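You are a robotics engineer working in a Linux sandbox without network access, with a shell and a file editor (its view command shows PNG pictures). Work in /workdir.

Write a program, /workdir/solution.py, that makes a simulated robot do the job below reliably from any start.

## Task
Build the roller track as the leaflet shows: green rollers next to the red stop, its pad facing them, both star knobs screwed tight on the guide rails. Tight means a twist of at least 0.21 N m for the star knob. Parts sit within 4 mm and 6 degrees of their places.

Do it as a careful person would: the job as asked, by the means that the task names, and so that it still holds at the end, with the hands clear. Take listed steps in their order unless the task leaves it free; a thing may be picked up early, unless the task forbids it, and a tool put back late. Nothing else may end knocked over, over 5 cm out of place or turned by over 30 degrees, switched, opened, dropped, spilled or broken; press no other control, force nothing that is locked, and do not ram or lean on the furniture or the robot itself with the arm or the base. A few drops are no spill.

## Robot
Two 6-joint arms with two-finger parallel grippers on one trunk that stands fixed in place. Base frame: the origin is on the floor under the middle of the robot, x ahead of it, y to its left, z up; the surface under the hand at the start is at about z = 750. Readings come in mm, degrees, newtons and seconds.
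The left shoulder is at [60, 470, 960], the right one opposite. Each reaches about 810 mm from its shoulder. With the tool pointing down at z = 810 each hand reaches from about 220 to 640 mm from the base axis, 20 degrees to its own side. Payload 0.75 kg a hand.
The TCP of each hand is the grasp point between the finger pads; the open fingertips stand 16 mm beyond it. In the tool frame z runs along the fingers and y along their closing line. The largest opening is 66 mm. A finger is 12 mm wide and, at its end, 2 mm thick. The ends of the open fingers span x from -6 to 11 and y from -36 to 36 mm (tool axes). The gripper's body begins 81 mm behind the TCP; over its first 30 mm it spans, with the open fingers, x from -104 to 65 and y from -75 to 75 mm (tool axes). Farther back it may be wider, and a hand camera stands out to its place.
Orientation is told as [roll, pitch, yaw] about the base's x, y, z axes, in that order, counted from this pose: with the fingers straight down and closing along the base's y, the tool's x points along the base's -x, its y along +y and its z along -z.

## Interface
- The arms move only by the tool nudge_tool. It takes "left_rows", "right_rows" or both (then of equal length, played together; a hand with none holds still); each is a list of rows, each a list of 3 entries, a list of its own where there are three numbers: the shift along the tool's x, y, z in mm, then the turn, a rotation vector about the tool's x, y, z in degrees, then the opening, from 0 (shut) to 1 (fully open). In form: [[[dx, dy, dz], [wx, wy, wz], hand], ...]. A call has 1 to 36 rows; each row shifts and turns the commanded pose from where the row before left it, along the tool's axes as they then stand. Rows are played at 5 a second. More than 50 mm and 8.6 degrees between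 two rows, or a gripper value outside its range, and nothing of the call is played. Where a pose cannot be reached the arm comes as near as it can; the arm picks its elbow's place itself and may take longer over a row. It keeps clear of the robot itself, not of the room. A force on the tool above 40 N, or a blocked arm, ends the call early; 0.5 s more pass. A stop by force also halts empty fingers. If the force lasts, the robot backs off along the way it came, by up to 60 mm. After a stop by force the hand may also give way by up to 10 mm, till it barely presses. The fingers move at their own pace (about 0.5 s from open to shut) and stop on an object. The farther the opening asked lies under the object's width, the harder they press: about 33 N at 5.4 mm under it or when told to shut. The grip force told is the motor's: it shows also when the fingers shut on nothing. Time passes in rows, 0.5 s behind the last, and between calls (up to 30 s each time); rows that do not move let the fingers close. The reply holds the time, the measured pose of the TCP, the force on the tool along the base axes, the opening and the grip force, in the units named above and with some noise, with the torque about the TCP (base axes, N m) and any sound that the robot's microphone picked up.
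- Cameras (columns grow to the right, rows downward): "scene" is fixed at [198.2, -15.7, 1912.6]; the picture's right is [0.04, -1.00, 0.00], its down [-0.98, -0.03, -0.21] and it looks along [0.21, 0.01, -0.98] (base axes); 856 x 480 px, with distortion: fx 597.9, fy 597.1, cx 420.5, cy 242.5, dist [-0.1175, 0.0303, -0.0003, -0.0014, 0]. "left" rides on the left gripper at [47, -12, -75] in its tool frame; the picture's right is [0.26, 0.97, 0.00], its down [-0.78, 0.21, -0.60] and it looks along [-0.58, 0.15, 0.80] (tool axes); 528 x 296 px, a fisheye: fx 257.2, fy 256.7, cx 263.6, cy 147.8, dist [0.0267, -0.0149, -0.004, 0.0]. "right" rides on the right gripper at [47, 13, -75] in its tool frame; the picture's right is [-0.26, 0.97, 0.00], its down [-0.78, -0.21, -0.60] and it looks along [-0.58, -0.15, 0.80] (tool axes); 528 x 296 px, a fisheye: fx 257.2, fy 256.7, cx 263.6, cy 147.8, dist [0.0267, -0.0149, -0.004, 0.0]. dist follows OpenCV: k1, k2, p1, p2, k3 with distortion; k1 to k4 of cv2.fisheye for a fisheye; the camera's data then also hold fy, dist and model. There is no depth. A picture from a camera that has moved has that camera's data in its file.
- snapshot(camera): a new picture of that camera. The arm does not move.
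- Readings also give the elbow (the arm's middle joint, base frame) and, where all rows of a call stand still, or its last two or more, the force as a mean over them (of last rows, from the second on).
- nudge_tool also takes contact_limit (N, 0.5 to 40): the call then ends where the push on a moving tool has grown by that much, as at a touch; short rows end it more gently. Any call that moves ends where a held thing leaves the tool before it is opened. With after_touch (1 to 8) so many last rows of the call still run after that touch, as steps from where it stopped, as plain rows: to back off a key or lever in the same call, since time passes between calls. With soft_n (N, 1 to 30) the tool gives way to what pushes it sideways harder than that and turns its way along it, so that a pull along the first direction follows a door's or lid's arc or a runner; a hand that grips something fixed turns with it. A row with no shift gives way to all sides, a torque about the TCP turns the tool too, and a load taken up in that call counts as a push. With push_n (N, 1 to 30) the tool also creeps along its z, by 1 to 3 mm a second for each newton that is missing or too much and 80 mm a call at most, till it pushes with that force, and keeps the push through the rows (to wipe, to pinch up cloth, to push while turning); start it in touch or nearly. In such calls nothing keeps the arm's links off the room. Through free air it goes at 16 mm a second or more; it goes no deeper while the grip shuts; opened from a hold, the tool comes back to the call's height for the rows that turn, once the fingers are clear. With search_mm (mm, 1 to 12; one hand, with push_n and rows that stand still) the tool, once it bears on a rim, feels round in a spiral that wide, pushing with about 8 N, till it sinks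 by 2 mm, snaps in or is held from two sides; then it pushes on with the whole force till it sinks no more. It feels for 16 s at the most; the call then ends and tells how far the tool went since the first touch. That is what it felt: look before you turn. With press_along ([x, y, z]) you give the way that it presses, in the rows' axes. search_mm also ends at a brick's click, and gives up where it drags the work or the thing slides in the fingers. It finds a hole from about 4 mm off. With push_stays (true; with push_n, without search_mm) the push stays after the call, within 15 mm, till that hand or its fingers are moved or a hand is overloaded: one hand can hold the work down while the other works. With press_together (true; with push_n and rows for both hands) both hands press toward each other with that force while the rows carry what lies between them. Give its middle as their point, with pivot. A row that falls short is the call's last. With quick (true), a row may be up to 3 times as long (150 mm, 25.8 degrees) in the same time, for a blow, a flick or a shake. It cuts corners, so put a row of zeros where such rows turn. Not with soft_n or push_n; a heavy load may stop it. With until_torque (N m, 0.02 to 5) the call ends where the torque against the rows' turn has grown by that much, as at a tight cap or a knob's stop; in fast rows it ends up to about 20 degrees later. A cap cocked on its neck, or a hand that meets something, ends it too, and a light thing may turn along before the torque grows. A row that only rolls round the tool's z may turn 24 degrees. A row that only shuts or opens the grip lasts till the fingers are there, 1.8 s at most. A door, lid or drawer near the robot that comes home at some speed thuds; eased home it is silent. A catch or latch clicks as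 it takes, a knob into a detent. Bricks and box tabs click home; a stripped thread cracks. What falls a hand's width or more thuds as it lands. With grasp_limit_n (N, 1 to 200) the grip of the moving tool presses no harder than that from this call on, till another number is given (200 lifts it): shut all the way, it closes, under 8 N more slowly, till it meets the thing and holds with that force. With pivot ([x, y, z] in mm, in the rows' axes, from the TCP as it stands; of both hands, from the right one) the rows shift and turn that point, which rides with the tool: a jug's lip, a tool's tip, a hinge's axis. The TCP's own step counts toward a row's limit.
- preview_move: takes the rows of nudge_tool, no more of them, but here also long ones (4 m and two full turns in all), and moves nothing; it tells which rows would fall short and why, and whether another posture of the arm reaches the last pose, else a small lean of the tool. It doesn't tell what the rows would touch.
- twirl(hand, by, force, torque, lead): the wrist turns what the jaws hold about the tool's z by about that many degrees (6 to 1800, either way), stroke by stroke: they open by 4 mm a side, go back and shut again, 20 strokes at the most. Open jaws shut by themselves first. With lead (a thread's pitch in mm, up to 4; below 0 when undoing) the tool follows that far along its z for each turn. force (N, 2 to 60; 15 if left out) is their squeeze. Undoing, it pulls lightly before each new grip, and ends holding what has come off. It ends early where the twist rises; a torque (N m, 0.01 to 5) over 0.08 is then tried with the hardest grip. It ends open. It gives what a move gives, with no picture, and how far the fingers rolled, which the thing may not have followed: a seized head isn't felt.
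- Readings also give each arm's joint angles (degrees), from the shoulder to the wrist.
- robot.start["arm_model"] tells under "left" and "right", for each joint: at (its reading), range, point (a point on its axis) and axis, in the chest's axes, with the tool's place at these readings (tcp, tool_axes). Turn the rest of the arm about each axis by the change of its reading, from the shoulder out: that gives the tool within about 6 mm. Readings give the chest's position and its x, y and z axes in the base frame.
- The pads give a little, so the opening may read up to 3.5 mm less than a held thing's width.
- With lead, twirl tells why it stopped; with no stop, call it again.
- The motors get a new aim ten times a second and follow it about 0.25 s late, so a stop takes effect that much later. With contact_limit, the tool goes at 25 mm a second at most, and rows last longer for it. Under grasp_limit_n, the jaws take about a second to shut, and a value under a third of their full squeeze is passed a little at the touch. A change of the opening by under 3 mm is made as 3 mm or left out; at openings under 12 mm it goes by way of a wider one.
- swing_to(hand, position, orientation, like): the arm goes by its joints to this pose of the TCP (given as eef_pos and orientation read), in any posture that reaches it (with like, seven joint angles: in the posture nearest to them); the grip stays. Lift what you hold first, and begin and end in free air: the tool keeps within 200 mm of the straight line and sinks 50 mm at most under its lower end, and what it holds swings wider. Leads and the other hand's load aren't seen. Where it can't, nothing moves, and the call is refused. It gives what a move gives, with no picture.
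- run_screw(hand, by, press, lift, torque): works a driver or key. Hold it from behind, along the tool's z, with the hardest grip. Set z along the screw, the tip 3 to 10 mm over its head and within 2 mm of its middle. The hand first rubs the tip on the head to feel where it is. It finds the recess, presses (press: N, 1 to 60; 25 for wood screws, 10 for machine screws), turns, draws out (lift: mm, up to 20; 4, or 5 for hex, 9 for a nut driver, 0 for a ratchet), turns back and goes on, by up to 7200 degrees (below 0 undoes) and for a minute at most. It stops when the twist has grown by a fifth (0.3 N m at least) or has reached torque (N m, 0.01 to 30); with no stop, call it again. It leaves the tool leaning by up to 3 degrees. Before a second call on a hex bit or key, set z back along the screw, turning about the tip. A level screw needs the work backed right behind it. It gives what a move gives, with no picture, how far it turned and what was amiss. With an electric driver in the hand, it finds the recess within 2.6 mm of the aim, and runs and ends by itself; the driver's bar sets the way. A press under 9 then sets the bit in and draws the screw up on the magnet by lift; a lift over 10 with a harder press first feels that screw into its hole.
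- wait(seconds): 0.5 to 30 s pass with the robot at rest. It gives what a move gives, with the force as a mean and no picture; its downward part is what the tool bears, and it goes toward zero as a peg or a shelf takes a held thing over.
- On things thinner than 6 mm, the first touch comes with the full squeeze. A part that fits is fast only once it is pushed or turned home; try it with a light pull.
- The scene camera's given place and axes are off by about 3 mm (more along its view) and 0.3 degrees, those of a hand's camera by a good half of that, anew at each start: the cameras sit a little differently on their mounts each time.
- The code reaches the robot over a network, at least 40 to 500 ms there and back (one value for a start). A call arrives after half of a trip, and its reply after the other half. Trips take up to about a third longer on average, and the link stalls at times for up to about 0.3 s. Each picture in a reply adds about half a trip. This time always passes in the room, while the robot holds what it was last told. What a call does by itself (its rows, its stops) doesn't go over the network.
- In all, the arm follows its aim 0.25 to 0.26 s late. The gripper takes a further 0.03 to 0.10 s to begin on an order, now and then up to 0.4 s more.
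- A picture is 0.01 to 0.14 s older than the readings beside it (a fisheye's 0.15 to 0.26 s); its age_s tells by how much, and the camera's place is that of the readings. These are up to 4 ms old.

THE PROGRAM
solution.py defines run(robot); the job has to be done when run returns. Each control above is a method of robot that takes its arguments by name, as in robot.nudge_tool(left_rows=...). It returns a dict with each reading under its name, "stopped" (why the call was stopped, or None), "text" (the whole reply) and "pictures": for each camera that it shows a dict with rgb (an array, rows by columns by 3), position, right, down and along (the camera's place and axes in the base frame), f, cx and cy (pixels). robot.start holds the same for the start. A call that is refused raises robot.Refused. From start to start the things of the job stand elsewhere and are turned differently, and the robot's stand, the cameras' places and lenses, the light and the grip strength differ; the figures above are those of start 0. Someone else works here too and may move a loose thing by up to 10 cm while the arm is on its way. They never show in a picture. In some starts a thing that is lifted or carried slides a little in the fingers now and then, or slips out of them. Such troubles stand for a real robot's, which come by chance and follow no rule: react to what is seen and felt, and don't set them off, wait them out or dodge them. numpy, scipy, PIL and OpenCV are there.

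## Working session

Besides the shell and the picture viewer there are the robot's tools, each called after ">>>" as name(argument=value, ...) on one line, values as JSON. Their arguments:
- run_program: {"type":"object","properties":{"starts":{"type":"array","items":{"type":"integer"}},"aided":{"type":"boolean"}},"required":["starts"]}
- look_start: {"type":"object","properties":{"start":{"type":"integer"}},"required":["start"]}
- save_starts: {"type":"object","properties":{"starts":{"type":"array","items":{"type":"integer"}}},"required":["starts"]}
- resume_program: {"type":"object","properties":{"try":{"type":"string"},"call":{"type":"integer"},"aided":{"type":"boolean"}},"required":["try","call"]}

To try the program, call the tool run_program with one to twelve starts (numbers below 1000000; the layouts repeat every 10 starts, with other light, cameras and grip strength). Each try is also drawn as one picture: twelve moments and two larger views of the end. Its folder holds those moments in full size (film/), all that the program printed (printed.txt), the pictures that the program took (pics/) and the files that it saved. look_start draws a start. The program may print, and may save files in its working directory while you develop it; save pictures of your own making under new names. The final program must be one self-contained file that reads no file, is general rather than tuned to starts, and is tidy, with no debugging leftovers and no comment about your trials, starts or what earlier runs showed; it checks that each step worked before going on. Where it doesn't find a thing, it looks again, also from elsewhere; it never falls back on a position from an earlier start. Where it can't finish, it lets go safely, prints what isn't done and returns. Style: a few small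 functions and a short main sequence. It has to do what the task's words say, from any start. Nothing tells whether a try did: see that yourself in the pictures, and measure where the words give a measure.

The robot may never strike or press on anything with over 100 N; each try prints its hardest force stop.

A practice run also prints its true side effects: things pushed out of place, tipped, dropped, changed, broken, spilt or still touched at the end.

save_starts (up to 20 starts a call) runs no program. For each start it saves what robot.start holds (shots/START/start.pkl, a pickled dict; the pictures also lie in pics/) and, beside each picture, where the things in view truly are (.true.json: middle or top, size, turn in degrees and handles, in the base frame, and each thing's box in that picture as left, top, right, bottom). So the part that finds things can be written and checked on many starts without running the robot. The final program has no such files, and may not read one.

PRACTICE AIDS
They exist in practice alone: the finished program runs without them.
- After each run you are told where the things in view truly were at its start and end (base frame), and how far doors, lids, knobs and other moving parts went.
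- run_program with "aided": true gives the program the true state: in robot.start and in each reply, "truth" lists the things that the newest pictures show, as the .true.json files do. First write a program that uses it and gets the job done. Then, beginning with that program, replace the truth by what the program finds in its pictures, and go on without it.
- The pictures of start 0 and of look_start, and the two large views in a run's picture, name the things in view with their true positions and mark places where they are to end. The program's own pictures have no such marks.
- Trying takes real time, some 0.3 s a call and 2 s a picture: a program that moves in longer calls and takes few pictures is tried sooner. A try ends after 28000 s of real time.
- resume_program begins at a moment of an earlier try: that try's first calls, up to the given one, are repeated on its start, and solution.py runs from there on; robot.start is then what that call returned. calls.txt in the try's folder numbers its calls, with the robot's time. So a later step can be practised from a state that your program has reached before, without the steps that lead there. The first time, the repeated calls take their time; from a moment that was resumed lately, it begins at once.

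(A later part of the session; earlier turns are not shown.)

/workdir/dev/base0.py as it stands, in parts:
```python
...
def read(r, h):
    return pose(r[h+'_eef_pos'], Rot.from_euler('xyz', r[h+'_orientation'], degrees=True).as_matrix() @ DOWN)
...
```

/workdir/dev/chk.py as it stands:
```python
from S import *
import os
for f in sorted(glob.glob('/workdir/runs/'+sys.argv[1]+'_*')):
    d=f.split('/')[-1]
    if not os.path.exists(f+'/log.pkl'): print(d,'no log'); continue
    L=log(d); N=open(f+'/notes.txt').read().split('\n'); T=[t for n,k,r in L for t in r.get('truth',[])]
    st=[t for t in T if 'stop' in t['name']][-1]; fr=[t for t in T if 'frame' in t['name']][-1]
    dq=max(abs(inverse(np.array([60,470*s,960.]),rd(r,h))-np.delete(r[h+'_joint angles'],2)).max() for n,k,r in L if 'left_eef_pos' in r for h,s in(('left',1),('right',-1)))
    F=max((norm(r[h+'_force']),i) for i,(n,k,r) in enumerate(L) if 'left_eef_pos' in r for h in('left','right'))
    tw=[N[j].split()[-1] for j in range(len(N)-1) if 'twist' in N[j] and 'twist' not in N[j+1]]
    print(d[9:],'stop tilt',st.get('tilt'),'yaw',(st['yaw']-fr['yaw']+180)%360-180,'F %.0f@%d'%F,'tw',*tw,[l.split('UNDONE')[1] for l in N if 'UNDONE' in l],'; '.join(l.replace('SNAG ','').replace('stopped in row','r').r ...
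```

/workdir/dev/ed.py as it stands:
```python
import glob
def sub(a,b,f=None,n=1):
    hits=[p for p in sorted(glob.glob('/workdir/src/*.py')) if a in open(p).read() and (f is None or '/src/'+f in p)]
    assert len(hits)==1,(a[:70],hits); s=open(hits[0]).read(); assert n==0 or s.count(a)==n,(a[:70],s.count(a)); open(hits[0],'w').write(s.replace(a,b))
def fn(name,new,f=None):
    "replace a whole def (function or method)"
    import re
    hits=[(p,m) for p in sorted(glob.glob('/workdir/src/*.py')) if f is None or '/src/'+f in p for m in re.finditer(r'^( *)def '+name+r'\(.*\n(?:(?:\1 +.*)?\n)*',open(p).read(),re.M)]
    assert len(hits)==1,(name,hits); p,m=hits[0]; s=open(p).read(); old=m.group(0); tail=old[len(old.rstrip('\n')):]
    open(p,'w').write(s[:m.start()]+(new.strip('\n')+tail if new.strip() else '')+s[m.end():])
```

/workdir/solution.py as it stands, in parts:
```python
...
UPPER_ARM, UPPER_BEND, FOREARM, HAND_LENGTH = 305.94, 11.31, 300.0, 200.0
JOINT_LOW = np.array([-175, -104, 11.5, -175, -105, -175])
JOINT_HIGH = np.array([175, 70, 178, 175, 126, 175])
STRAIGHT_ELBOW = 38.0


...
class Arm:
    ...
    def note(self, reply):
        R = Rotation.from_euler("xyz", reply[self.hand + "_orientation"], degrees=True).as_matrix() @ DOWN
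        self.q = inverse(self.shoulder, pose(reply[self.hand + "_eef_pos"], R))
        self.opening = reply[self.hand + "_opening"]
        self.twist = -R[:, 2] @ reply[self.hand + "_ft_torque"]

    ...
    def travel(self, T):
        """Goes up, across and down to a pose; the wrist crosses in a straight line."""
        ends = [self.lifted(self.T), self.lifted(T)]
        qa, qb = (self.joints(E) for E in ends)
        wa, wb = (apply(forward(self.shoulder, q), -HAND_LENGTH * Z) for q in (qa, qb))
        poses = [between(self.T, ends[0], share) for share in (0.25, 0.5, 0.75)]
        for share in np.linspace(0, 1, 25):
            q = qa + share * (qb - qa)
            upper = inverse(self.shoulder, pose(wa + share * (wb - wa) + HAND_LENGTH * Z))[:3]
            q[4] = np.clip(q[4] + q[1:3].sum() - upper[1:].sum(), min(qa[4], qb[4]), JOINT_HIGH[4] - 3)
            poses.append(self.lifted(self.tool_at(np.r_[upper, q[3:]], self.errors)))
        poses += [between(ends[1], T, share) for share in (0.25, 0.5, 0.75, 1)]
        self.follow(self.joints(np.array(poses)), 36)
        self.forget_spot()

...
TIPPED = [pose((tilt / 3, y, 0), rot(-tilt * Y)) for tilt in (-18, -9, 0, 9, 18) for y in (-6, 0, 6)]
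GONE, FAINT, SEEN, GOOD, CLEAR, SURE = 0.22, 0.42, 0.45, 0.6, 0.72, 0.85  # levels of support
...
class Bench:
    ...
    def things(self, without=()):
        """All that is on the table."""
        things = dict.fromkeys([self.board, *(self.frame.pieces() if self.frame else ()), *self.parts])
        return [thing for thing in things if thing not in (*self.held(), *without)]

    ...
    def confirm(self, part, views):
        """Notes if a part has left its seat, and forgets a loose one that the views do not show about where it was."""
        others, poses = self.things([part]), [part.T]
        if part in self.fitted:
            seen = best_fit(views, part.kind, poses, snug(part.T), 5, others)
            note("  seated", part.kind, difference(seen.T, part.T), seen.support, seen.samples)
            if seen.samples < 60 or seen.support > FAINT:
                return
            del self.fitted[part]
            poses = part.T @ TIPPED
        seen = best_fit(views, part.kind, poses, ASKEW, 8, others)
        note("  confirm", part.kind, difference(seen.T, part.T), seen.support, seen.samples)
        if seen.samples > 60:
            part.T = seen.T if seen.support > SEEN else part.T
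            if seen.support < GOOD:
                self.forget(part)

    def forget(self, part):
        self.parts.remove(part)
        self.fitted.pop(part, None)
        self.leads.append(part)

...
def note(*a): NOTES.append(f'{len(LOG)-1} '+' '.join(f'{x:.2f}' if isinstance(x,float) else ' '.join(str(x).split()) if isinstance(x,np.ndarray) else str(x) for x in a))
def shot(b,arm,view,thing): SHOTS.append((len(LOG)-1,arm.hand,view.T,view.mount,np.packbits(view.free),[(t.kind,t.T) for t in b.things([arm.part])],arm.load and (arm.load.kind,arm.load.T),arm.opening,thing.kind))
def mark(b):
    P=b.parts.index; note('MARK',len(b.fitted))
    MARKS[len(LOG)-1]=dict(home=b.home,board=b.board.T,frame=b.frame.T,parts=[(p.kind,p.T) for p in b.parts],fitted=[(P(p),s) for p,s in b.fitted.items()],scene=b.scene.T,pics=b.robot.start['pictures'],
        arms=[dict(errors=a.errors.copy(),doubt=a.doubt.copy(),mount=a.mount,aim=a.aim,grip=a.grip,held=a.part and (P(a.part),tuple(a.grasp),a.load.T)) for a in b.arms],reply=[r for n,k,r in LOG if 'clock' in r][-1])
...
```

>>> resume_program(try="021_start110", call=92, aided=true)

```text
start 110: the program ran to its end; ended at 673 s after 209 calls; force stops 0; side effects: none; picture: runs/023_start110/film.png
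truly, at the start (base frame, mm): blue track frame middle [425.0, -20.0, 803.0], turned -90.0 degrees; steel roller middle [365.0, 244.0, 777.0], turned -90.0 degrees; steel roller middle [365.0, 374.0, 777.0], turned -90.0 degrees; steel roller middle [525.0, 245.0, 777.0], turned -90.0 degrees; steel roller middle [499.0, 428.0, 777.0], turned 12.0 degrees; green brake roller middle [365.0, 309.0, 777.0], turned -90.0 degrees; green brake roller middle [525.0, 310.0, 777.0], turned -90.0 degrees; red end stop middle [538.0, -445.0, 792.0], turned -60.0 degrees; yellow guide rail middle [445.0, -256.0, 772.0], turned -180.0 degrees; yellow guide rail middle [445.0, -322.0, 772.0], turned -180.0 degrees; star knob middle [325.0, -410.0, 775.0], turned 90.0 degrees; star knob middle [331.0, -489.0, 766.0], turned -6.0 degrees; roller track board middle [445.0, -20.0, 762.0], turned -90.0 degrees
truly, at the end (base frame, mm): blue track frame middle [425.0, -20.0, 803.0], turned -90.0 degrees; steel roller middle [427.0, -26.0, 805.0], turned -90.0 degrees; steel roller middle [426.0, 130.0, 805.0], turned 90.0 degrees; steel roller middle [425.0, 26.0, 805.0], turned -90.0 degrees; steel roller middle [425.0, 78.0, 805.0], turned 90.0 degrees; green brake roller middle [365.0, 309.0, 777.0], turned -90.0 degrees; green brake roller middle [525.0, 309.0, 777.0], turned -90.0 degrees; red end stop middle [538.0, -445.0, 792.0], turned -60.0 degrees; yellow guide rail middle [445.0, -256.0, 772.0], turned -180.0 degrees; yellow guide rail middle [445.0, -322.0, 772.0], turned -180.0 degrees; star knob middle [325.0, -410.0, 775.0], turned 90.0 degrees; star knob middle [331.0, -489.0, 766.0], turned -6.0 degrees; roller track board middle [445.0, -20.0, 762.0], turned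 -90.0 degrees; leaflet middle [753.0, 27.0, 883.0], turned -90.0 degrees
truly, parts that move: middle left locker door turns from 0 (shut) to 100 (open) degrees: 0 at the start, 0 to 0 on the way, 0 at the end
```

```bash
cd /workdir/dev; ./nt 023_start110 0 175 105 | grep -E "SNAG|leg|look steel|cand|confirm|seated|closed|choose|down" | awk '!/cand/ || $(NF-1)>0.45' | head -60
```

```text
8 seated steel [ 1.6 0.1 0.2 0 -0.1 0.1] 0.67 161
8 seated steel [-1.7 0.2 -0.2 0 0 0.1] 0.31 173
8 confirm steel [-4.1 -6.6 -0.2 0.3 20.4 -6.1] 0.56 242
8 cand steel [416 19 804.] 0.58 247
8 cand steel [ 249 -431 771.] 0.52 25
8 cand steel [416 19 804.] 0.58 247
8 cand steel [416 19 803.] 0.57 247
8 cand steel [469 -91 823.] 0.49 84
37 cand steel [416 19 804.] 0.57 339
37 cand steel [416 19 804.] 0.57 339
37 cand steel [416 19 804.] 0.57 339
37 cand steel [416 19 804.] 0.57 339
37 cand steel [416 19 804.] 0.57 338
37 choose steel 8.12 1
37 leg left steel 30 [358 375 777.] [420 25 805.]
39 look steel [-0.1 -0.5 0.1 0.1 -0.1 -0.3] 0.84 68 arm [0 -0.1 -0.1]
41 look steel [ 0 0.1 0 0 -0.1 0 ] 0.87 49 arm [ 0 0 -0.]
44 closed 28.90 30
56 down [-0.2 -9.9 27.5 -2.5 -1.6 0 ]
67 down [ -0.5 -10 25 -1.2 -2.1 -1 ]
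69 SNAG the part has turned in the fingers
80 seated steel [ 1.3 -0.1 -0.1 0 0 0.2] 0.60 198
80 cand steel [421 16 811.] 0.65 163
80 cand steel [421 16 811.] 0.65 162
80 cand steel [421 16 811.] 0.65 160
80 cand steel [ 670 -147 760.] 0.49 17
80 cand steel [512 106 776.] 0.68 20
80 leg left steel 30 [358 374 777.] [400 0 990.]
82 leg right steel 30 [400 0 990.] [ 577 -155 777.]
84 look steel [ 2.1 2.7 -0.1 0.5 -0.1 0.9] 0.81 41 arm [-0.1 -0.1 0.1]
86 look steel [ 1.1 -0.1 0.3 -0.7 0 -1 ] 0.86 56 arm [-0.1 0 -0.1]
91 closed 28.20 30
106 look steel [ 0.6 2.6 -0.2 0.1 -0.1 -0.3] 0.83 39 arm [ 0 -0.1 0.2]
106 choose steel 2.59 1
106 leg left steel 30 [421 16 811.] [419 25 804.]
109 look steel [-1.7 0.1 -1.9 -0.2 -2 0.7] 0.62 64 arm [ 0 -0.1 -0.3]
111 look steel [ 1.7 0.7 -0.1 0.2 1.7 -1.1] 0.66 51 arm [-0.1 -0.1 -0.1]
117 closed 28.80 30
129 down [ 0.3 0.6 0.5 0 -0.2 0.1]
134 look steel [ 0.1 0.2 -0.1 0 0 0.1] 0.56 70 arm [ 0 -0.1 0.1]
134 choose steel 8.74 1
134 leg left steel 30 [491 428 778.] [419 77 805.]
137 look steel [-0.1 -0.1 -1 -0.2 0 -0.2] 0.81 68 arm [0 0 0.1]
139 look steel [ 0.3 -0.4 0.1 0.6 0.2 0.1] 0.75 50 arm [ 0 0 -0.]
142 closed 28.90 30
151 down [ 0.8 0.1 0.8 0 -0.1 0 ]
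156 look steel [ 0.2 0.1 0.3 0 0 -0.2] 0.44 70 arm [0 -0.1 -0.1]
156 SNAG the part is not plainly in its place
166 seated steel [ 1.6 0 0 0 0 0 ] 0.65 153
166 seated steel [ 0.1 0 0.1 0 -0.1 -0.1] 0.60 159
166 seated steel [0 0.2 0.2 0 0 -0.1] 0.67 173
166 choose steel inf 0
166 choose steel 17.37 2
166 leg right steel 30 [ 577 -153 777.] [290 69 776.]
168 look steel [ 0.2 0.2 0.4 0 0 -0.1] 0.83 65 arm [0 0 0.4]
170 look steel [ 0.2 -0.2 0.2 -0.4 0 0 ] 0.79 45 arm [-0.1 0 0.4]
174 closed 28.90 30
```

```bash
cd /workdir/dev; python3 - <<'E'
from ed import *
sub('''        others, poses = self.things([part]), [part.T]
''','''        others, poses, enough = self.things([part]), [part.T], GOOD
''')
sub('''            poses = part.T @ TIPPED
''','''            poses, enough = part.T @ TIPPED, SEEN
''')
sub('''            part.T = seen.T if seen.support > SEEN else part.T
            if seen.support < GOOD:
                self.forget(part)
''','''            if seen.support > enough:
                part.T = seen.T
            else:
                self.forget(part)
''')
E
./go 11; python3 -c "import ast;ast.parse(open('/workdir/solution.py').read())"; rm -rf /tmp/src_v7; cp -r ../src /tmp/src_v7; df -h /workdir | tail -1
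```

```text
/dev/vda        252G  9.9G   72G  13% /
```

>>> run_program(starts=[120,122,124,125,126,127,128,129,130,131,133,138], aided=true)

```text
start 120: the program ran to its end; ended at 1004 s after 512 calls; force stops 0; side effects: none; picture: runs/024_start120/film.png
truly, at the start (base frame, mm): blue track frame middle [425.0, -20.0, 803.0], turned -90.0 degrees; steel roller middle [365.0, 244.0, 777.0], turned -90.0 degrees; steel roller middle [365.0, 374.0, 777.0], turned -90.0 degrees; steel roller middle [525.0, 244.0, 777.0], turned -90.0 degrees; steel roller middle [499.0, 428.0, 777.0], turned 12.0 degrees; green brake roller middle [365.0, 309.0, 777.0], turned -90.0 degrees; green brake roller middle [525.0, 309.0, 777.0], turned -90.0 degrees; red end stop middle [538.0, -445.0, 792.0], turned -60.0 degrees; yellow guide rail middle [445.0, -256.0, 772.0], turned -180.0 degrees; yellow guide rail middle [445.0, -322.0, 772.0], turned -180.0 degrees; star knob middle [325.0, -410.0, 775.0], turned 90.0 degrees; star knob middle [331.0, -489.0, 766.0], turned -6.0 degrees; roller track board middle [445.0, -20.0, 762.0], turned -90.0 degrees
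truly, at the end (base frame, mm): blue track frame middle [408.0, -27.0, 803.0], turned -91.0 degrees; steel roller middle [409.0, -32.0, 805.0], turned -90.0 degrees; steel roller middle [410.0, 71.0, 805.0], turned 89.0 degrees; steel roller middle [409.0, 19.0, 805.0], turned -91.0 degrees; steel roller middle [408.0, 123.0, 805.0], turned 89.0 degrees; green brake roller middle [406.0, -136.0, 805.0], turned -91.0 degrees; green brake roller middle [407.0, -84.0, 805.0], turned -91.0 degrees; red end stop middle [405.0, -178.0, 822.0], turned -90.0 degrees; yellow guide rail middle [328.0, -26.0, 822.0], turned -91.0 degrees; yellow guide rail middle [487.0, -28.0, 822.0], turned -90.0 degrees; star knob middle [488.0, 3.0, 845.0], turned -99.0 degrees; star knob middle [328.0, 4.0, 845.0], turned 32.0 degrees
truly, parts that move: bottom left locker door turns from 0 (shut) to 100 (open) degrees: 0 at the start, 0 to 0 on the way, 0 at the end

start 122: the program ran to its end; ended at 1313 s after 583 calls; force stops 0; side effects: none; picture: runs/024_start122/film.png
truly, at the start (base frame, mm): blue track frame middle [442.0, 42.0, 803.0], turned -55.0 degrees; steel roller middle [365.0, 294.0, 777.0], turned -90.0 degrees; steel roller middle [368.0, 483.0, 776.0], turned 150.0 degrees; steel roller middle [525.0, 294.0, 777.0], turned -90.0 degrees; steel roller middle [525.0, 424.0, 777.0], turned -90.0 degrees; green brake roller middle [365.0, 359.0, 777.0], turned -90.0 degrees; green brake roller middle [525.0, 359.0, 777.0], turned -90.0 degrees; red end stop middle [526.0, -477.0, 766.0], turned 90.0 degrees; yellow guide rail middle [445.0, -206.0, 772.0], turned -180.0 degrees; yellow guide rail middle [445.0, -272.0, 772.0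], turned -180.0 degrees; star knob middle [321.0, -472.0, 763.0], turned 51.0 degrees; star knob middle [374.0, -325.0, 775.0], turned 147.0 degrees; roller track board middle [445.0, 30.0, 762.0], turned -90.0 degrees
truly, at the end (base frame, mm): blue track frame middle [442.0, 42.0, 803.0], turned -55.0 degrees; steel roller middle [447.0, 38.0, 805.0], turned -55.0 degrees; steel roller middle [357.0, 166.0, 805.0], turned 125.0 degrees; steel roller middle [416.0, 79.0, 805.0], turned 125.0 degrees; steel roller middle [386.0, 123.0, 805.0], turned -55.0 degrees; green brake roller middle [475.0, -5.0, 805.0], turned -55.0 degrees; green brake roller middle [505.0, -49.0, 805.0], turned 125.0 degrees; red end stop middle [528.0, -84.0, 822.0], turned -55.0 degrees; yellow guide rail middle [376.0, -3.0, 822.0], turned -55.0 degrees; yellow guide rail middle [508.0, 87.0, 822.0], turned -55.0 degrees; star knob middle [359.0, 21.0, 845.0], turned -52.0 degrees; star knob middle [490.0, 112.0, 845.0], turned 70.0 degrees
truly, parts that move: bottom left locker door turns from 0 (shut) to 100 (open) degrees: 0 at the start, 0 to 0 on the way, 0 at the end; middle left locker door turns from 0 (shut) to 100 (open) degrees: 0 at the start, 0 to 0 on the way, 0 at the end

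start 124: the program ran to its end; ended at 1267 s after 557 calls; force stops 0; side effects: none; picture: runs/024_start124/film.png
truly, at the start (base frame, mm): blue track frame middle [474.0, -40.0, 803.0], turned -89.0 degrees; steel roller middle [365.0, 244.0, 777.0], turned -90.0 degrees; steel roller middle [466.0, 522.0, 765.0], turned 59.0 degrees; steel roller middle [525.0, 244.0, 777.0], turned -90.0 degrees; steel roller middle [569.0, 561.0, 765.0], turned -73.0 degrees; green brake roller middle [365.0, 309.0, 777.0], turned -90.0 degrees; green brake roller middle [525.0, 309.0, 777.0], turned -90.0 degrees; red end stop middle [562.0, -516.0, 760.0], turned 98.0 degrees; yellow guide rail middle [445.0, -256.0, 772.0], turned -180.0 degrees; yellow guide rail middle [445.0, -322.0, 772.0], turned -180.0 degrees; star knob middle [275.0, -362.0, 775.0], turned 2.0 degrees; star knob middle [366.0, -432.0, 775.0], turned -128.0 degrees; roller track board middle [445.0, -20.0, 762.0], turned -90.0 degrees
truly, at the end (base frame, mm): blue track frame middle [456.0, -43.0, 803.0], turned -90.0 degrees; steel roller middle [455.0, -49.0, 805.0], turned 90.0 degrees; steel roller middle [456.0, 55.0, 805.0], turned -90.0 degrees; steel roller middle [455.0, 3.0, 805.0], turned -90.0 degrees; steel roller middle [456.0, 107.0, 805.0], turned -90.0 degrees; green brake roller middle [456.0, -153.0, 805.0], turned -90.0 degrees; green brake roller middle [457.0, -101.0, 805.0], turned 90.0 degrees; red end stop middle [454.0, -195.0, 822.0], turned -90.0 degrees; yellow guide rail middle [536.0, -43.0, 822.0], turned -90.0 degrees; yellow guide rail middle [375.0, -44.0, 822.0], turned -90.0 degrees; star knob middle [536.0, -13.0, 845.0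], turned 95.0 degrees; star knob middle [376.0, -13.0, 845.0], turned -162.0 degrees
truly, parts that move: bottom left locker door turns from 0 (shut) to 100 (open) degrees: 0 at the start, 0 to 0 on the way, 0 at the end; middle left locker door turns from 0 (shut) to 100 (open) degrees: 0 at the start, 0 to 0 on the way, 0 at the end

start 125: the program ran to its end; ended at 911 s after 459 calls; force stops 0; side effects: none; picture: runs/024_start125/film.png
truly, at the start (base frame, mm): blue track frame middle [425.0, -20.0, 803.0], turned -90.0 degrees; steel roller middle [291.0, 149.0, 777.0], turned -1.0 degrees; steel roller middle [365.0, 374.0, 777.0], turned -90.0 degrees; steel roller middle [525.0, 245.0, 777.0], turned -90.0 degrees; steel roller middle [525.0, 375.0, 777.0], turned -90.0 degrees; green brake roller middle [365.0, 309.0, 777.0], turned -90.0 degrees; green brake roller middle [525.0, 310.0, 777.0], turned -90.0 degrees; red end stop middle [606.0, -396.0, 792.0], turned 67.0 degrees; yellow guide rail middle [445.0, -256.0, 772.0], turned -180.0 degrees; yellow guide rail middle [445.0, -322.0, 772.0], turned -180.0 degrees; star knob middle [318.0, -444.0, 775.0], turned 165.0 degrees; star knob middle [393.0, -383.0, 775.0], turned 24.0 degrees; roller track board middle [445.0, -20.0, 762.0], turned -90.0 degrees
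truly, at the end (base frame, mm): blue track frame middle [408.0, -25.0, 803.0], turned -91.0 degrees; steel roller middle [410.0, -31.0, 805.0], turned 89.0 degrees; steel roller middle [411.0, 74.0, 805.0], turned 89.0 degrees; steel roller middle [409.0, 21.0, 805.0], turned -90.0 degrees; steel roller middle [410.0, 126.0, 805.0], turned -91.0 degrees; green brake roller middle [407.0, -134.0, 805.0], turned 89.0 degrees; green brake roller middle [408.0, -83.0, 805.0], turned -90.0 degrees; red end stop middle [405.0, -177.0, 822.0], turned -91.0 degrees; yellow guide rail middle [329.0, -23.0, 822.0], turned -91.0 degrees; yellow guide rail middle [489.0, -25.0, 822.0], turned -90.0 degrees; star knob middle [329.0, 6.0, 845.0], turned 141.0 degrees; star knob middle [489.0, 5.0, 845.0], turned -98.0 degrees

start 126: the program ran to its end; ended at 916 s after 458 calls; force stops 0; side effects: none; picture: runs/024_start126/film.png
truly, at the start (base frame, mm): blue track frame middle [425.0, 30.0, 803.0], turned -90.0 degrees; steel roller middle [365.0, 294.0, 777.0], turned -90.0 degrees; steel roller middle [373.0, 563.0, 765.0], turned 97.0 degrees; steel roller middle [525.0, 294.0, 777.0], turned -90.0 degrees; steel roller middle [525.0, 424.0, 777.0], turned -90.0 degrees; green brake roller middle [365.0, 359.0, 777.0], turned -90.0 degrees; green brake roller middle [525.0, 359.0, 777.0], turned -90.0 degrees; red end stop middle [596.0, -413.0, 792.0], turned -172.0 degrees; yellow guide rail middle [445.0, -206.0, 772.0], turned -180.0 degrees; yellow guide rail middle [445.0, -272.0, 772.0], turned -180.0 degrees; star knob middle [305.0, -401.0, 775.0], turned -161.0 degrees; star knob middle [399.0, -321.0, 775.0], turned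 -83.0 degrees; roller track board middle [445.0, 30.0, 762.0], turned -90.0 degrees; leaflet middle [762.0, 91.0, 883.0], turned -91.0 degrees
truly, at the end (base frame, mm): blue track frame middle [409.0, 28.0, 803.0], turned -91.0 degrees; steel roller middle [410.0, 22.0, 805.0], turned -91.0 degrees; steel roller middle [412.0, 178.0, 805.0], turned 89.0 degrees; steel roller middle [410.0, 73.0, 805.0], turned -91.0 degrees; steel roller middle [412.0, 126.0, 805.0], turned -91.0 degrees; green brake roller middle [409.0, -82.0, 805.0], turned 89.0 degrees; green brake roller middle [410.0, -30.0, 805.0], turned -91.0 degrees; red end stop middle [407.0, -124.0, 822.0], turned -91.0 degrees; yellow guide rail middle [330.0, 29.0, 822.0], turned -91.0 degrees; yellow guide rail middle [489.0, 27.0, 822.0], turned -91.0 degrees; star knob middle [330.0, 59.0, 845.0], turned 154.0 degrees; star knob middle [490.0, 57.0, 845.0], turned 21.0 degrees

start 127: the program ran to its end; ended at 1067 s after 508 calls; force stops 0; side effects: none; picture: runs/024_start127/film.png
truly, at the start (base frame, mm): blue track frame middle [425.0, -20.0, 803.0], turned -90.0 degrees; steel roller middle [365.0, 244.0, 777.0], turned -90.0 degrees; steel roller middle [365.0, 374.0, 777.0], turned -90.0 degrees; steel roller middle [596.0, 159.0, 777.0], turned 173.0 degrees; steel roller middle [525.0, 374.0, 777.0], turned -90.0 degrees; green brake roller middle [365.0, 309.0, 777.0], turned -90.0 degrees; green brake roller middle [525.0, 309.0, 777.0], turned -90.0 degrees; red end stop middle [515.0, -401.0, 792.0], turned -90.0 degrees; yellow guide rail middle [445.0, -256.0, 772.0], turned -180.0 degrees; yellow guide rail middle [445.0, -322.0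, 772.0], turned -180.0 degrees; star knob middle [268.0, -465.0, 775.0], turned 146.0 degrees; star knob middle [335.0, -392.0, 775.0], turned 92.0 degrees; roller track board middle [445.0, -20.0, 762.0], turned -90.0 degrees; leaflet middle [746.0, 112.0, 883.0], turned -88.0 degrees
truly, at the end (base frame, mm): blue track frame middle [407.0, -26.0, 803.0], turned -91.0 degrees; steel roller middle [408.0, -32.0, 805.0], turned -91.0 degrees; steel roller middle [408.0, 72.0, 805.0], turned 89.0 degrees; steel roller middle [409.0, 19.0, 805.0], turned -91.0 degrees; steel roller middle [410.0, 124.0, 805.0], turned -90.0 degrees; green brake roller middle [407.0, -136.0, 805.0], turned 89.0 degrees; green brake roller middle [408.0, -84.0, 805.0], turned -91.0 degrees; red end stop middle [404.0, -179.0, 822.0], turned -91.0 degrees; yellow guide rail middle [327.0, -25.0, 822.0], turned -91.0 degrees; yellow guide rail middle [487.0, -28.0, 822.0], turned -90.0 degrees; star knob middle [327.0, 5.0, 845.0], turned 18.0 degrees; star knob middle [487.0, 3.0, 845.0], turned -27.0 degrees

start 128: the program ran to its end; ended at 1124 s after 546 calls; force stops 0; side effects: none; picture: runs/024_start128/film.png
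truly, at the start (base frame, mm): blue track frame middle [487.0, 64.0, 803.0], turned 87.0 degrees; steel roller middle [365.0, 294.0, 777.0], turned -90.0 degrees; steel roller middle [405.0, 587.0, 765.0], turned -125.0 degrees; steel roller middle [525.0, 295.0, 777.0], turned -90.0 degrees; steel roller middle [575.0, 585.0, 765.0], turned -125.0 degrees; green brake roller middle [365.0, 359.0, 777.0], turned -90.0 degrees; green brake roller middle [525.0, 360.0, 777.0], turned -90.0 degrees; red end stop middle [461.0, -436.0, 780.0], turned -81.0 degrees; yellow guide rail middle [445.0, -206.0, 772.0], turned -180.0 degrees; yellow guide rail middle [445.0, -272.0, 772.0], turned -180.0 degrees; star knob middle [357.0, -491.0, 763.0], turned 107.0 degrees; star knob middle [379.0, -344.0, 775.0], turned -126.0 degrees; roller track board middle [445.0, 30.0, 762.0], turned -90.0 degrees; leaflet middle [773.0, -35.0, 883.0], turned -97.0 degrees
truly, at the end (base frame, mm): blue track frame middle [472.0, 60.0, 803.0], turned 87.0 degrees; steel roller middle [466.0, -89.0, 805.0], turned 87.0 degrees; steel roller middle [468.0, 15.0, 805.0], turned 87.0 degrees; steel roller middle [468.0, -38.0, 805.0], turned -93.0 degrees; steel roller middle [471.0, 67.0, 805.0], turned -93.0 degrees; green brake roller middle [474.0, 118.0, 805.0], turned 87.0 degrees; green brake roller middle [476.0, 170.0, 805.0], turned -93.0 degrees; red end stop middle [477.0, 213.0, 822.0], turned 87.0 degrees; yellow guide rail middle [391.0, 64.0, 822.0], turned 87.0 degrees; yellow guide rail middle [551.0, 56.0, 822.0], turned 87.0 degrees; star knob middle [390.0, 34.0, 845.0], turned -88.0 degrees; star knob middle [550.0, 27.0, 845.0], turned 34.0 degrees
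truly, parts that move: bottom left locker door turns from 0 (shut) to 100 (open) degrees: 0 at the start, 0 to 0 on the way, 0 at the end; middle left locker door turns from 0 (shut) to 100 (open) degrees: 0 at the start, 0 to 0 on the way, 0 at the end

start 129: the program ran to its end; ended at 1130 s after 573 calls; force stops 0; side effects: none; picture: runs/024_start129/film.png
truly, at the start (base frame, mm): blue track frame middle [404.0, -24.0, 803.0], turned 80.0 degrees; steel roller middle [365.0, 244.0, 777.0], turned -90.0 degrees; steel roller middle [326.0, 512.0, 765.0], turned -91.0 degrees; steel roller middle [525.0, 244.0, 777.0], turned -90.0 degrees; steel roller middle [595.0, 441.0, 775.0], turned 9.0 degrees; green brake roller middle [365.0, 309.0, 777.0], turned -90.0 degrees; green brake roller middle [520.0, 344.0, 777.0], turned 3.0 degrees; red end stop middle [527.0, -456.0, 792.0], turned -56.0 degrees; yellow guide rail middle [445.0, -256.0, 772.0], turned -180.0 degrees; yellow guide rail middle [445.0, -322.0, 772.0], turned -180.0 degrees; star knob middle [288.0, -467.0, 775.0], turned 64.0 degrees; star knob middle [409.0, -479.0, 763.0], turned -53.0 degrees; roller track board middle [445.0, -20.0, 762.0], turned -90.0 degrees
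truly, at the end (base frame, mm): blue track frame middle [378.0, -28.0, 803.0], turned 80.0 degrees; steel roller middle [352.0, -176.0, 805.0], turned 80.0 degrees; steel roller middle [379.0, -22.0, 805.0], turned 80.0 degrees; steel roller middle [360.0, -125.0, 805.0], turned -100.0 degrees; steel roller middle [368.0, -73.0, 805.0], turned 80.0 degrees; green brake roller middle [388.0, 28.0, 805.0], turned 80.0 degrees; green brake roller middle [397.0, 79.0, 805.0], turned 80.0 degrees; red end stop middle [407.0, 121.0, 822.0], turned 80.0 degrees; yellow guide rail middle [456.0, -42.0, 822.0], turned 80.0 degrees; yellow guide rail middle [300.0, -13.0, 822.0], turned 80.0 degrees; star knob middle [451.0, -72.0, 845.0], turned 70.0 degrees; star knob middle [294.0, -43.0, 845.0], turned 77.0 degrees
truly, parts that move: middle left locker door turns from 0 (shut) to 100 (open) degrees: 0 at the start, 0 to 0 on the way, 0 at the end

start 130: the program ran to its end; ended at 1105 s after 550 calls; force stops 0; side effects: none; picture: runs/024_start130/film.png
truly, at the start (base frame, mm): blue track frame middle [425.0, -20.0, 803.0], turned -90.0 degrees; steel roller middle [365.0, 244.0, 777.0], turned -90.0 degrees; steel roller middle [365.0, 374.0, 777.0], turned -90.0 degrees; steel roller middle [525.0, 245.0, 777.0], turned -90.0 degrees; steel roller middle [499.0, 428.0, 777.0], turned 12.0 degrees; green brake roller middle [365.0, 309.0, 777.0], turned -90.0 degrees; green brake roller middle [525.0, 310.0, 777.0], turned -90.0 degrees; red end stop middle [538.0, -445.0, 792.0], turned -60.0 degrees; yellow guide rail middle [445.0, -256.0, 772.0], turned -180.0 degrees; yellow guide rail middle [445.0, -322.0, 772.0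], turned -180.0 degrees; star knob middle [325.0, -410.0, 775.0], turned 90.0 degrees; star knob middle [331.0, -489.0, 766.0], turned -6.0 degrees; roller track board middle [445.0, -20.0, 762.0], turned -90.0 degrees
truly, at the end (base frame, mm): blue track frame middle [407.0, -25.0, 803.0], turned -91.0 degrees; steel roller middle [408.0, -31.0, 805.0], turned -91.0 degrees; steel roller middle [408.0, 73.0, 805.0], turned 89.0 degrees; steel roller middle [406.0, 20.0, 805.0], turned -91.0 degrees; steel roller middle [408.0, 125.0, 805.0], turned 89.0 degrees; green brake roller middle [404.0, -135.0, 805.0], turned 89.0 degrees; green brake roller middle [404.0, -83.0, 805.0], turned -91.0 degrees; red end stop middle [405.0, -178.0, 822.0], turned -91.0 degrees; yellow guide rail middle [327.0, -24.0, 822.0], turned -91.0 degrees; yellow guide rail middle [487.0, -26.0, 822.0], turned -90.0 degrees; star knob middle [487.0, 4.0, 845.0], turned -113.0 degrees; star knob middle [327.0, 6.0, 845.0], turned 95.0 degrees
truly, parts that move: middle left locker door turns from 0 (shut) to 100 (open) degrees: 0 at the start, 0 to 0 on the way, 0 at the end

start 131: the program ran to its end; ended at 1031 s after 552 calls; force stops 0; side effects: none; picture: runs/024_start131/film.png
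truly, at the start (base frame, mm): blue track frame middle [521.0, 4.0, 803.0], turned 81.0 degrees; steel roller middle [465.0, 244.0, 777.0], turned -90.0 degrees; steel roller middle [471.0, 571.0, 765.0], turned -114.0 degrees; steel roller middle [625.0, 244.0, 777.0], turned -90.0 degrees; steel roller middle [549.0, 491.0, 765.0], turned -53.0 degrees; green brake roller middle [465.0, 309.0, 777.0], turned -90.0 degrees; green brake roller middle [625.0, 309.0, 777.0], turned -90.0 degrees; red end stop middle [627.0, -478.0, 780.0], turned -95.0 degrees; yellow guide rail middle [545.0, -256.0, 772.0], turned -180.0 degrees; yellow guide rail middle [545.0, -322.0, 772.0], turned -180.0 degrees; star knob middle [460.0, -373.0, 775.0], turned 1.0 degrees; star knob middle [485.0, -446.0, 775.0], turned 0.0 degrees; roller track board middle [545.0, -20.0, 762.0], turned -90.0 degrees
truly, at the end (base frame, mm): blue track frame middle [502.0, 4.0, 803.0], turned 81.0 degrees; steel roller middle [480.0, -144.0, 805.0], turned 81.0 degrees; steel roller middle [502.0, 11.0, 805.0], turned -99.0 degrees; steel roller middle [489.0, -92.0, 805.0], turned 81.0 degrees; steel roller middle [495.0, -41.0, 805.0], turned 81.0 degrees; green brake roller middle [510.0, 62.0, 805.0], turned -99.0 degrees; green brake roller middle [518.0, 114.0, 805.0], turned -99.0 degrees; red end stop middle [524.0, 155.0, 822.0], turned 81.0 degrees; yellow guide rail middle [423.0, 16.0, 822.0], turned 81.0 degrees; yellow guide rail middle [580.0, -8.0, 822.0], turned 81.0 degrees; star knob middle [577.0, -38.0, 845.0], turned 143.0 degrees; star knob middle [418.0, -13.0, 845.0], turned -30.0 degrees

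start 133: the program ran to its end; ended at 1133 s after 599 calls; force stops 0; side effects: none; picture: runs/024_start133/film.png
truly, at the start (base frame, mm): blue track frame middle [561.0, 34.0, 803.0], turned 79.0 degrees; steel roller middle [465.0, 294.0, 777.0], turned -90.0 degrees; steel roller middle [504.0, 477.0, 777.0], turned -89.0 degrees; steel roller middle [625.0, 294.0, 777.0], turned -90.0 degrees; steel roller middle [694.0, 469.0, 777.0], turned 3.0 degrees; green brake roller middle [465.0, 359.0, 777.0], turned -90.0 degrees; green brake roller middle [625.0, 359.0, 777.0], turned -90.0 degrees; red end stop middle [700.0, -321.0, 792.0], turned -89.0 degrees; yellow guide rail middle [545.0, -206.0, 772.0], turned -180.0 degrees; yellow guide rail middle [545.0, -272.0, 772.0], turned -180.0 degrees; star knob middle [432.0, -392.0, 775.0], turned 126.0 degrees; star knob middle [493.0, -330.0, 775.0], turned 3.0 degrees; roller track board middle [545.0, 30.0, 762.0], turned -90.0 degrees
truly, at the end (base frame, mm): blue track frame middle [541.0, 37.0, 803.0], turned 79.0 degrees; steel roller middle [515.0, -111.0, 805.0], turned -100.0 degrees; steel roller middle [534.0, -8.0, 805.0], turned -101.0 degrees; steel roller middle [524.0, -60.0, 805.0], turned 79.0 degrees; steel roller middle [541.0, 43.0, 805.0], turned 79.0 degrees; green brake roller middle [553.0, 93.0, 805.0], turned -101.0 degrees; green brake roller middle [560.0, 145.0, 805.0], turned -101.0 degrees; red end stop middle [569.0, 186.0, 822.0], turned 79.0 degrees; yellow guide rail middle [462.0, 51.0, 822.0], turned 79.0 degrees; yellow guide rail middle [620.0, 22.0, 822.0], turned 79.0 degrees; star knob middle [457.0, 22.0, 845.0], turned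 12.0 degrees; star knob middle [614.0, -8.0, 845.0], turned -109.0 degrees

start 138: the program ran to its end; ended at 1220 s after 586 calls; force stops 0; side effects: none; picture: runs/024_start138/film.png
truly, at the start (base frame, mm): blue track frame middle [487.0, 64.0, 803.0], turned 87.0 degrees; steel roller middle [365.0, 294.0, 777.0], turned -90.0 degrees; steel roller middle [405.0, 586.0, 765.0], turned -125.0 degrees; steel roller middle [525.0, 294.0, 777.0], turned -90.0 degrees; steel roller middle [576.0, 585.0, 765.0], turned -125.0 degrees; green brake roller middle [365.0, 359.0, 777.0], turned -90.0 degrees; green brake roller middle [525.0, 359.0, 777.0], turned -90.0 degrees; red end stop middle [460.0, -436.0, 780.0], turned -81.0 degrees; yellow guide rail middle [445.0, -206.0, 772.0], turned -180.0 degrees; yellow guide rail middle [445.0, -272.0, 772.0], turned -180.0 degrees; star knob middle [357.0, -492.0, 763.0], turned 107.0 degrees; star knob middle [379.0, -344.0, 775.0], turned -126.0 degrees; roller track board middle [445.0, 30.0, 762.0], turned -90.0 degrees
truly, at the end (base frame, mm): blue track frame middle [470.0, 62.0, 803.0], turned 87.0 degrees; steel roller middle [464.0, -88.0, 805.0], turned -93.0 degrees; steel roller middle [468.0, 16.0, 805.0], turned -93.0 degrees; steel roller middle [466.0, -36.0, 805.0], turned -93.0 degrees; steel roller middle [471.0, 68.0, 805.0], turned -93.0 degrees; green brake roller middle [473.0, 120.0, 805.0], turned 87.0 degrees; green brake roller middle [475.0, 172.0, 805.0], turned -93.0 degrees; red end stop middle [478.0, 214.0, 822.0], turned 87.0 degrees; yellow guide rail middle [391.0, 67.0, 822.0], turned 87.0 degrees; yellow guide rail middle [550.0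, 59.0, 822.0], turned 87.0 degrees; star knob middle [389.0, 36.0, 845.0], turned -90.0 degrees; star knob middle [549.0, 28.0, 845.0], turned 35.0 degrees
truly, parts that move: bottom left locker door turns from 0 (shut) to 100 (open) degrees: 0 at the start, 0 to 0 on the way, 0 at the end; middle left locker door turns from 0 (shut) to 100 (open) degrees: 0 at the start, 0 to 0 on the way, 0 at the end
```

```bash
cd /workdir/dev; python3 chk.py 024 | sed 's/ hand): the held thing left the tool/ drop/g' | cut -c1-200; ./final; python3 - <<'E'
import ast,re,builtins
s=open('/workdir/solution.py').read(); t=ast.parse(s)
names=[n.name for n in ast.walk(t) if isinstance(n,(ast.FunctionDef,ast.ClassDef))]+[n.id for st in t.body if isinstance(st,ast.Assign) for tg in st.targets for n in ast.walk(tg) if isinstance(n,ast.Name)]+[(a.asname or a.name) for st in t.body if isinstance(st,(ast.Import,ast.ImportFrom)) for a in st.names]
print('unused',[n for n in set(names) if len(re.findall(r'\b'+n+r'\b',s))<2])
stored={n.id for n in ast.walk(t) if isinstance(n,ast.Name) and isinstance(n.ctx,ast.Store)}|{a.arg for n in ast.walk(t) if isinstance(n,ast.arguments) for a in n.args+n.kwonlyargs+[x for x in(n.vararg,n.kwarg) if x]}|set(names)|set(dir(builtins))
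print('undefined',{n.id for n in ast.walk(t) if isinstance(n,ast.Name)}-stored)
for f in ast.walk(t):
    if isinstance(f,ast.FunctionDef):
        st={n.id for n in ast.walk(f) if isinstance(n,ast.Name) and isinstance(n.ctx,ast.Store)}|{a.arg for a in f.args.args}; ld={n.id for n in ast.walk(f) if isinstance(n,ast.Name) and isinstance(n.ctx,ast.Load)}
        if st-ld-{'_','self'}: print(f.name,st-ld-{'_','self'})
at=[n for n in ast.walk(t) if isinstance(n,ast.Attribute)]
print('attrs',{n.attr for n in at if isinstance(n.ctx,ast.Store)}-{n.attr for n in at if isinstance(n.ctx,ast.Load)})
print('longest',sorted(((f.end_lineno-f.lineno+1,f.name) for f in ast.walk(t) if isinstance(f,ast.FunctionDef)),reverse=True)[:4],max(map(len,s.split('\n'))))
print(re.findall(r'.*(?:truth|open\(|pickle|trial run|earlier|debug).*',s))
E
```

```text
120 stop tilt 0 yaw 1.0 F 25@328 tw 0.38 0.44 [' []'] 211 knob; 245 knob
122 stop tilt 0 yaw 0.0 F 27@150 tw 0.43 0.44 [' []'] 273 r 4 (right drop; ; 475 knob; 481 r 13 (right drop;
124 stop tilt 0 yaw 0.0 F 27@314 tw 0.39 0.37 [' []'] 
125 stop tilt 0 yaw 0.0 F 28@446 tw 0.44 0.43 [' []'] 
126 stop tilt 0 yaw 0.0 F 28@445 tw 0.36 0.36 [' []'] 
127 stop tilt 0 yaw 0.0 F 27@495 tw 0.40 0.39 [' []'] 265 r 4 (right drop; 
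128 stop tilt 0 yaw 0.0 F 28@533 tw 0.38 0.47 [' []'] 416 knob
129 stop tilt 0 yaw 0.0 F 28@560 tw 0.38 0.48 [' []'] 
130 stop tilt 0 yaw 0.0 F 26@195 tw 0.39 0.36 [' []'] 43 r 4 (left drop; th; 233 knob; 261 knob; 356 is not plainly in its place
131 stop tilt 0 yaw 0.0 F 32@317 tw 0.40 0.36 [' []'] 214 r 4 (left drop; t
133 stop tilt 0 yaw 0.0 F 32@586 tw 0.41 0.36 [' []'] 173 steel
138 stop tilt 0 yaw 0.0 F 26@573 tw 0.37 0.41 [' []'] 42 r 15 (left drop; t; 459 knob
 1719 10743 83434 solution.py
unused ['JOINT_LOW', 'on_level']
undefined {'new'}
attrs set()
longest [(27, '__init__'), (21, 'survey'), (21, 'slide_board'), (21, 'fit')] 134
[]
```

```bash
cd /workdir/dev; python3 - <<'E'
from ed import *
fn('on_level','')
sub('''JOINT_LOW = np.array([-175, -104, 11.5, -175, -105, -175])
JOINT_HIGH = np.array([175, 70, 178, 175, 126, 175])
STRAIGHT_ELBOW = 38.0
''','''STRAIGHT_ELBOW, BENT_WRIST = 38.0, 123.0  # as far as these joints are taken
''')
sub('JOINT_HIGH[4] - 3','BENT_WRIST')
E
./final; grep -c "JOINT_\|on_level\|note(\"\|shot(self\|mark(" ../solution.py; grep -n "\.rays(\|def rays" ../solution.py; cd /tmp && python3 -c "
import importlib.util,time; t=time.time(); s=importlib.util.spec_from_file_location('s','/workdir/solution.py'); m=importlib.util.module_from_spec(s); s.loader.exec_module(m); print('import ok',round(time.time()-t,1))"
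```

```text
 1713 10716 83217 solution.py
0
296:    def rays(self, pixels):
import ok 0.9
```

```bash
cd /workdir/dev; python3 -c "
from ed import *
fn('rays','')"; ./final; sed -n 288,300p ../solution.py; rm -rf /tmp/src_v8; cp -r ../src /tmp/src_v8; cp ../solution.py /tmp/final_v8.py
```

```text
 1706 10674 82806 solution.py
            z = np.maximum(z, 0.6 * np.hypot(x, y))
            x, y = x / z, y / z
            r2 = x * x + y * y
            s = np.polyval([k[4], k[1], k[0], 1], r2)
            a = x * s + 2 * k[2] * x * y + k[3] * (r2 + 2 * x * x)
            b = y * s + 2 * k[3] * x * y + k[2] * (r2 + 2 * y * y)
        return np.stack([a * self.lens["f"] + self.lens["cx"], b * self.lens["fy"] + self.lens["cy"]], -1)

    def silhouette(self, shape, T, grown=0):
        mask = np.zeros(self.free.shape, np.uint8)
        for points in np.split(apply(T, shape.points), shape.splits):
            points = points[unit(points - self.eye) @ self.camera[:3, 2] > 0.3]
            if len(points):
```

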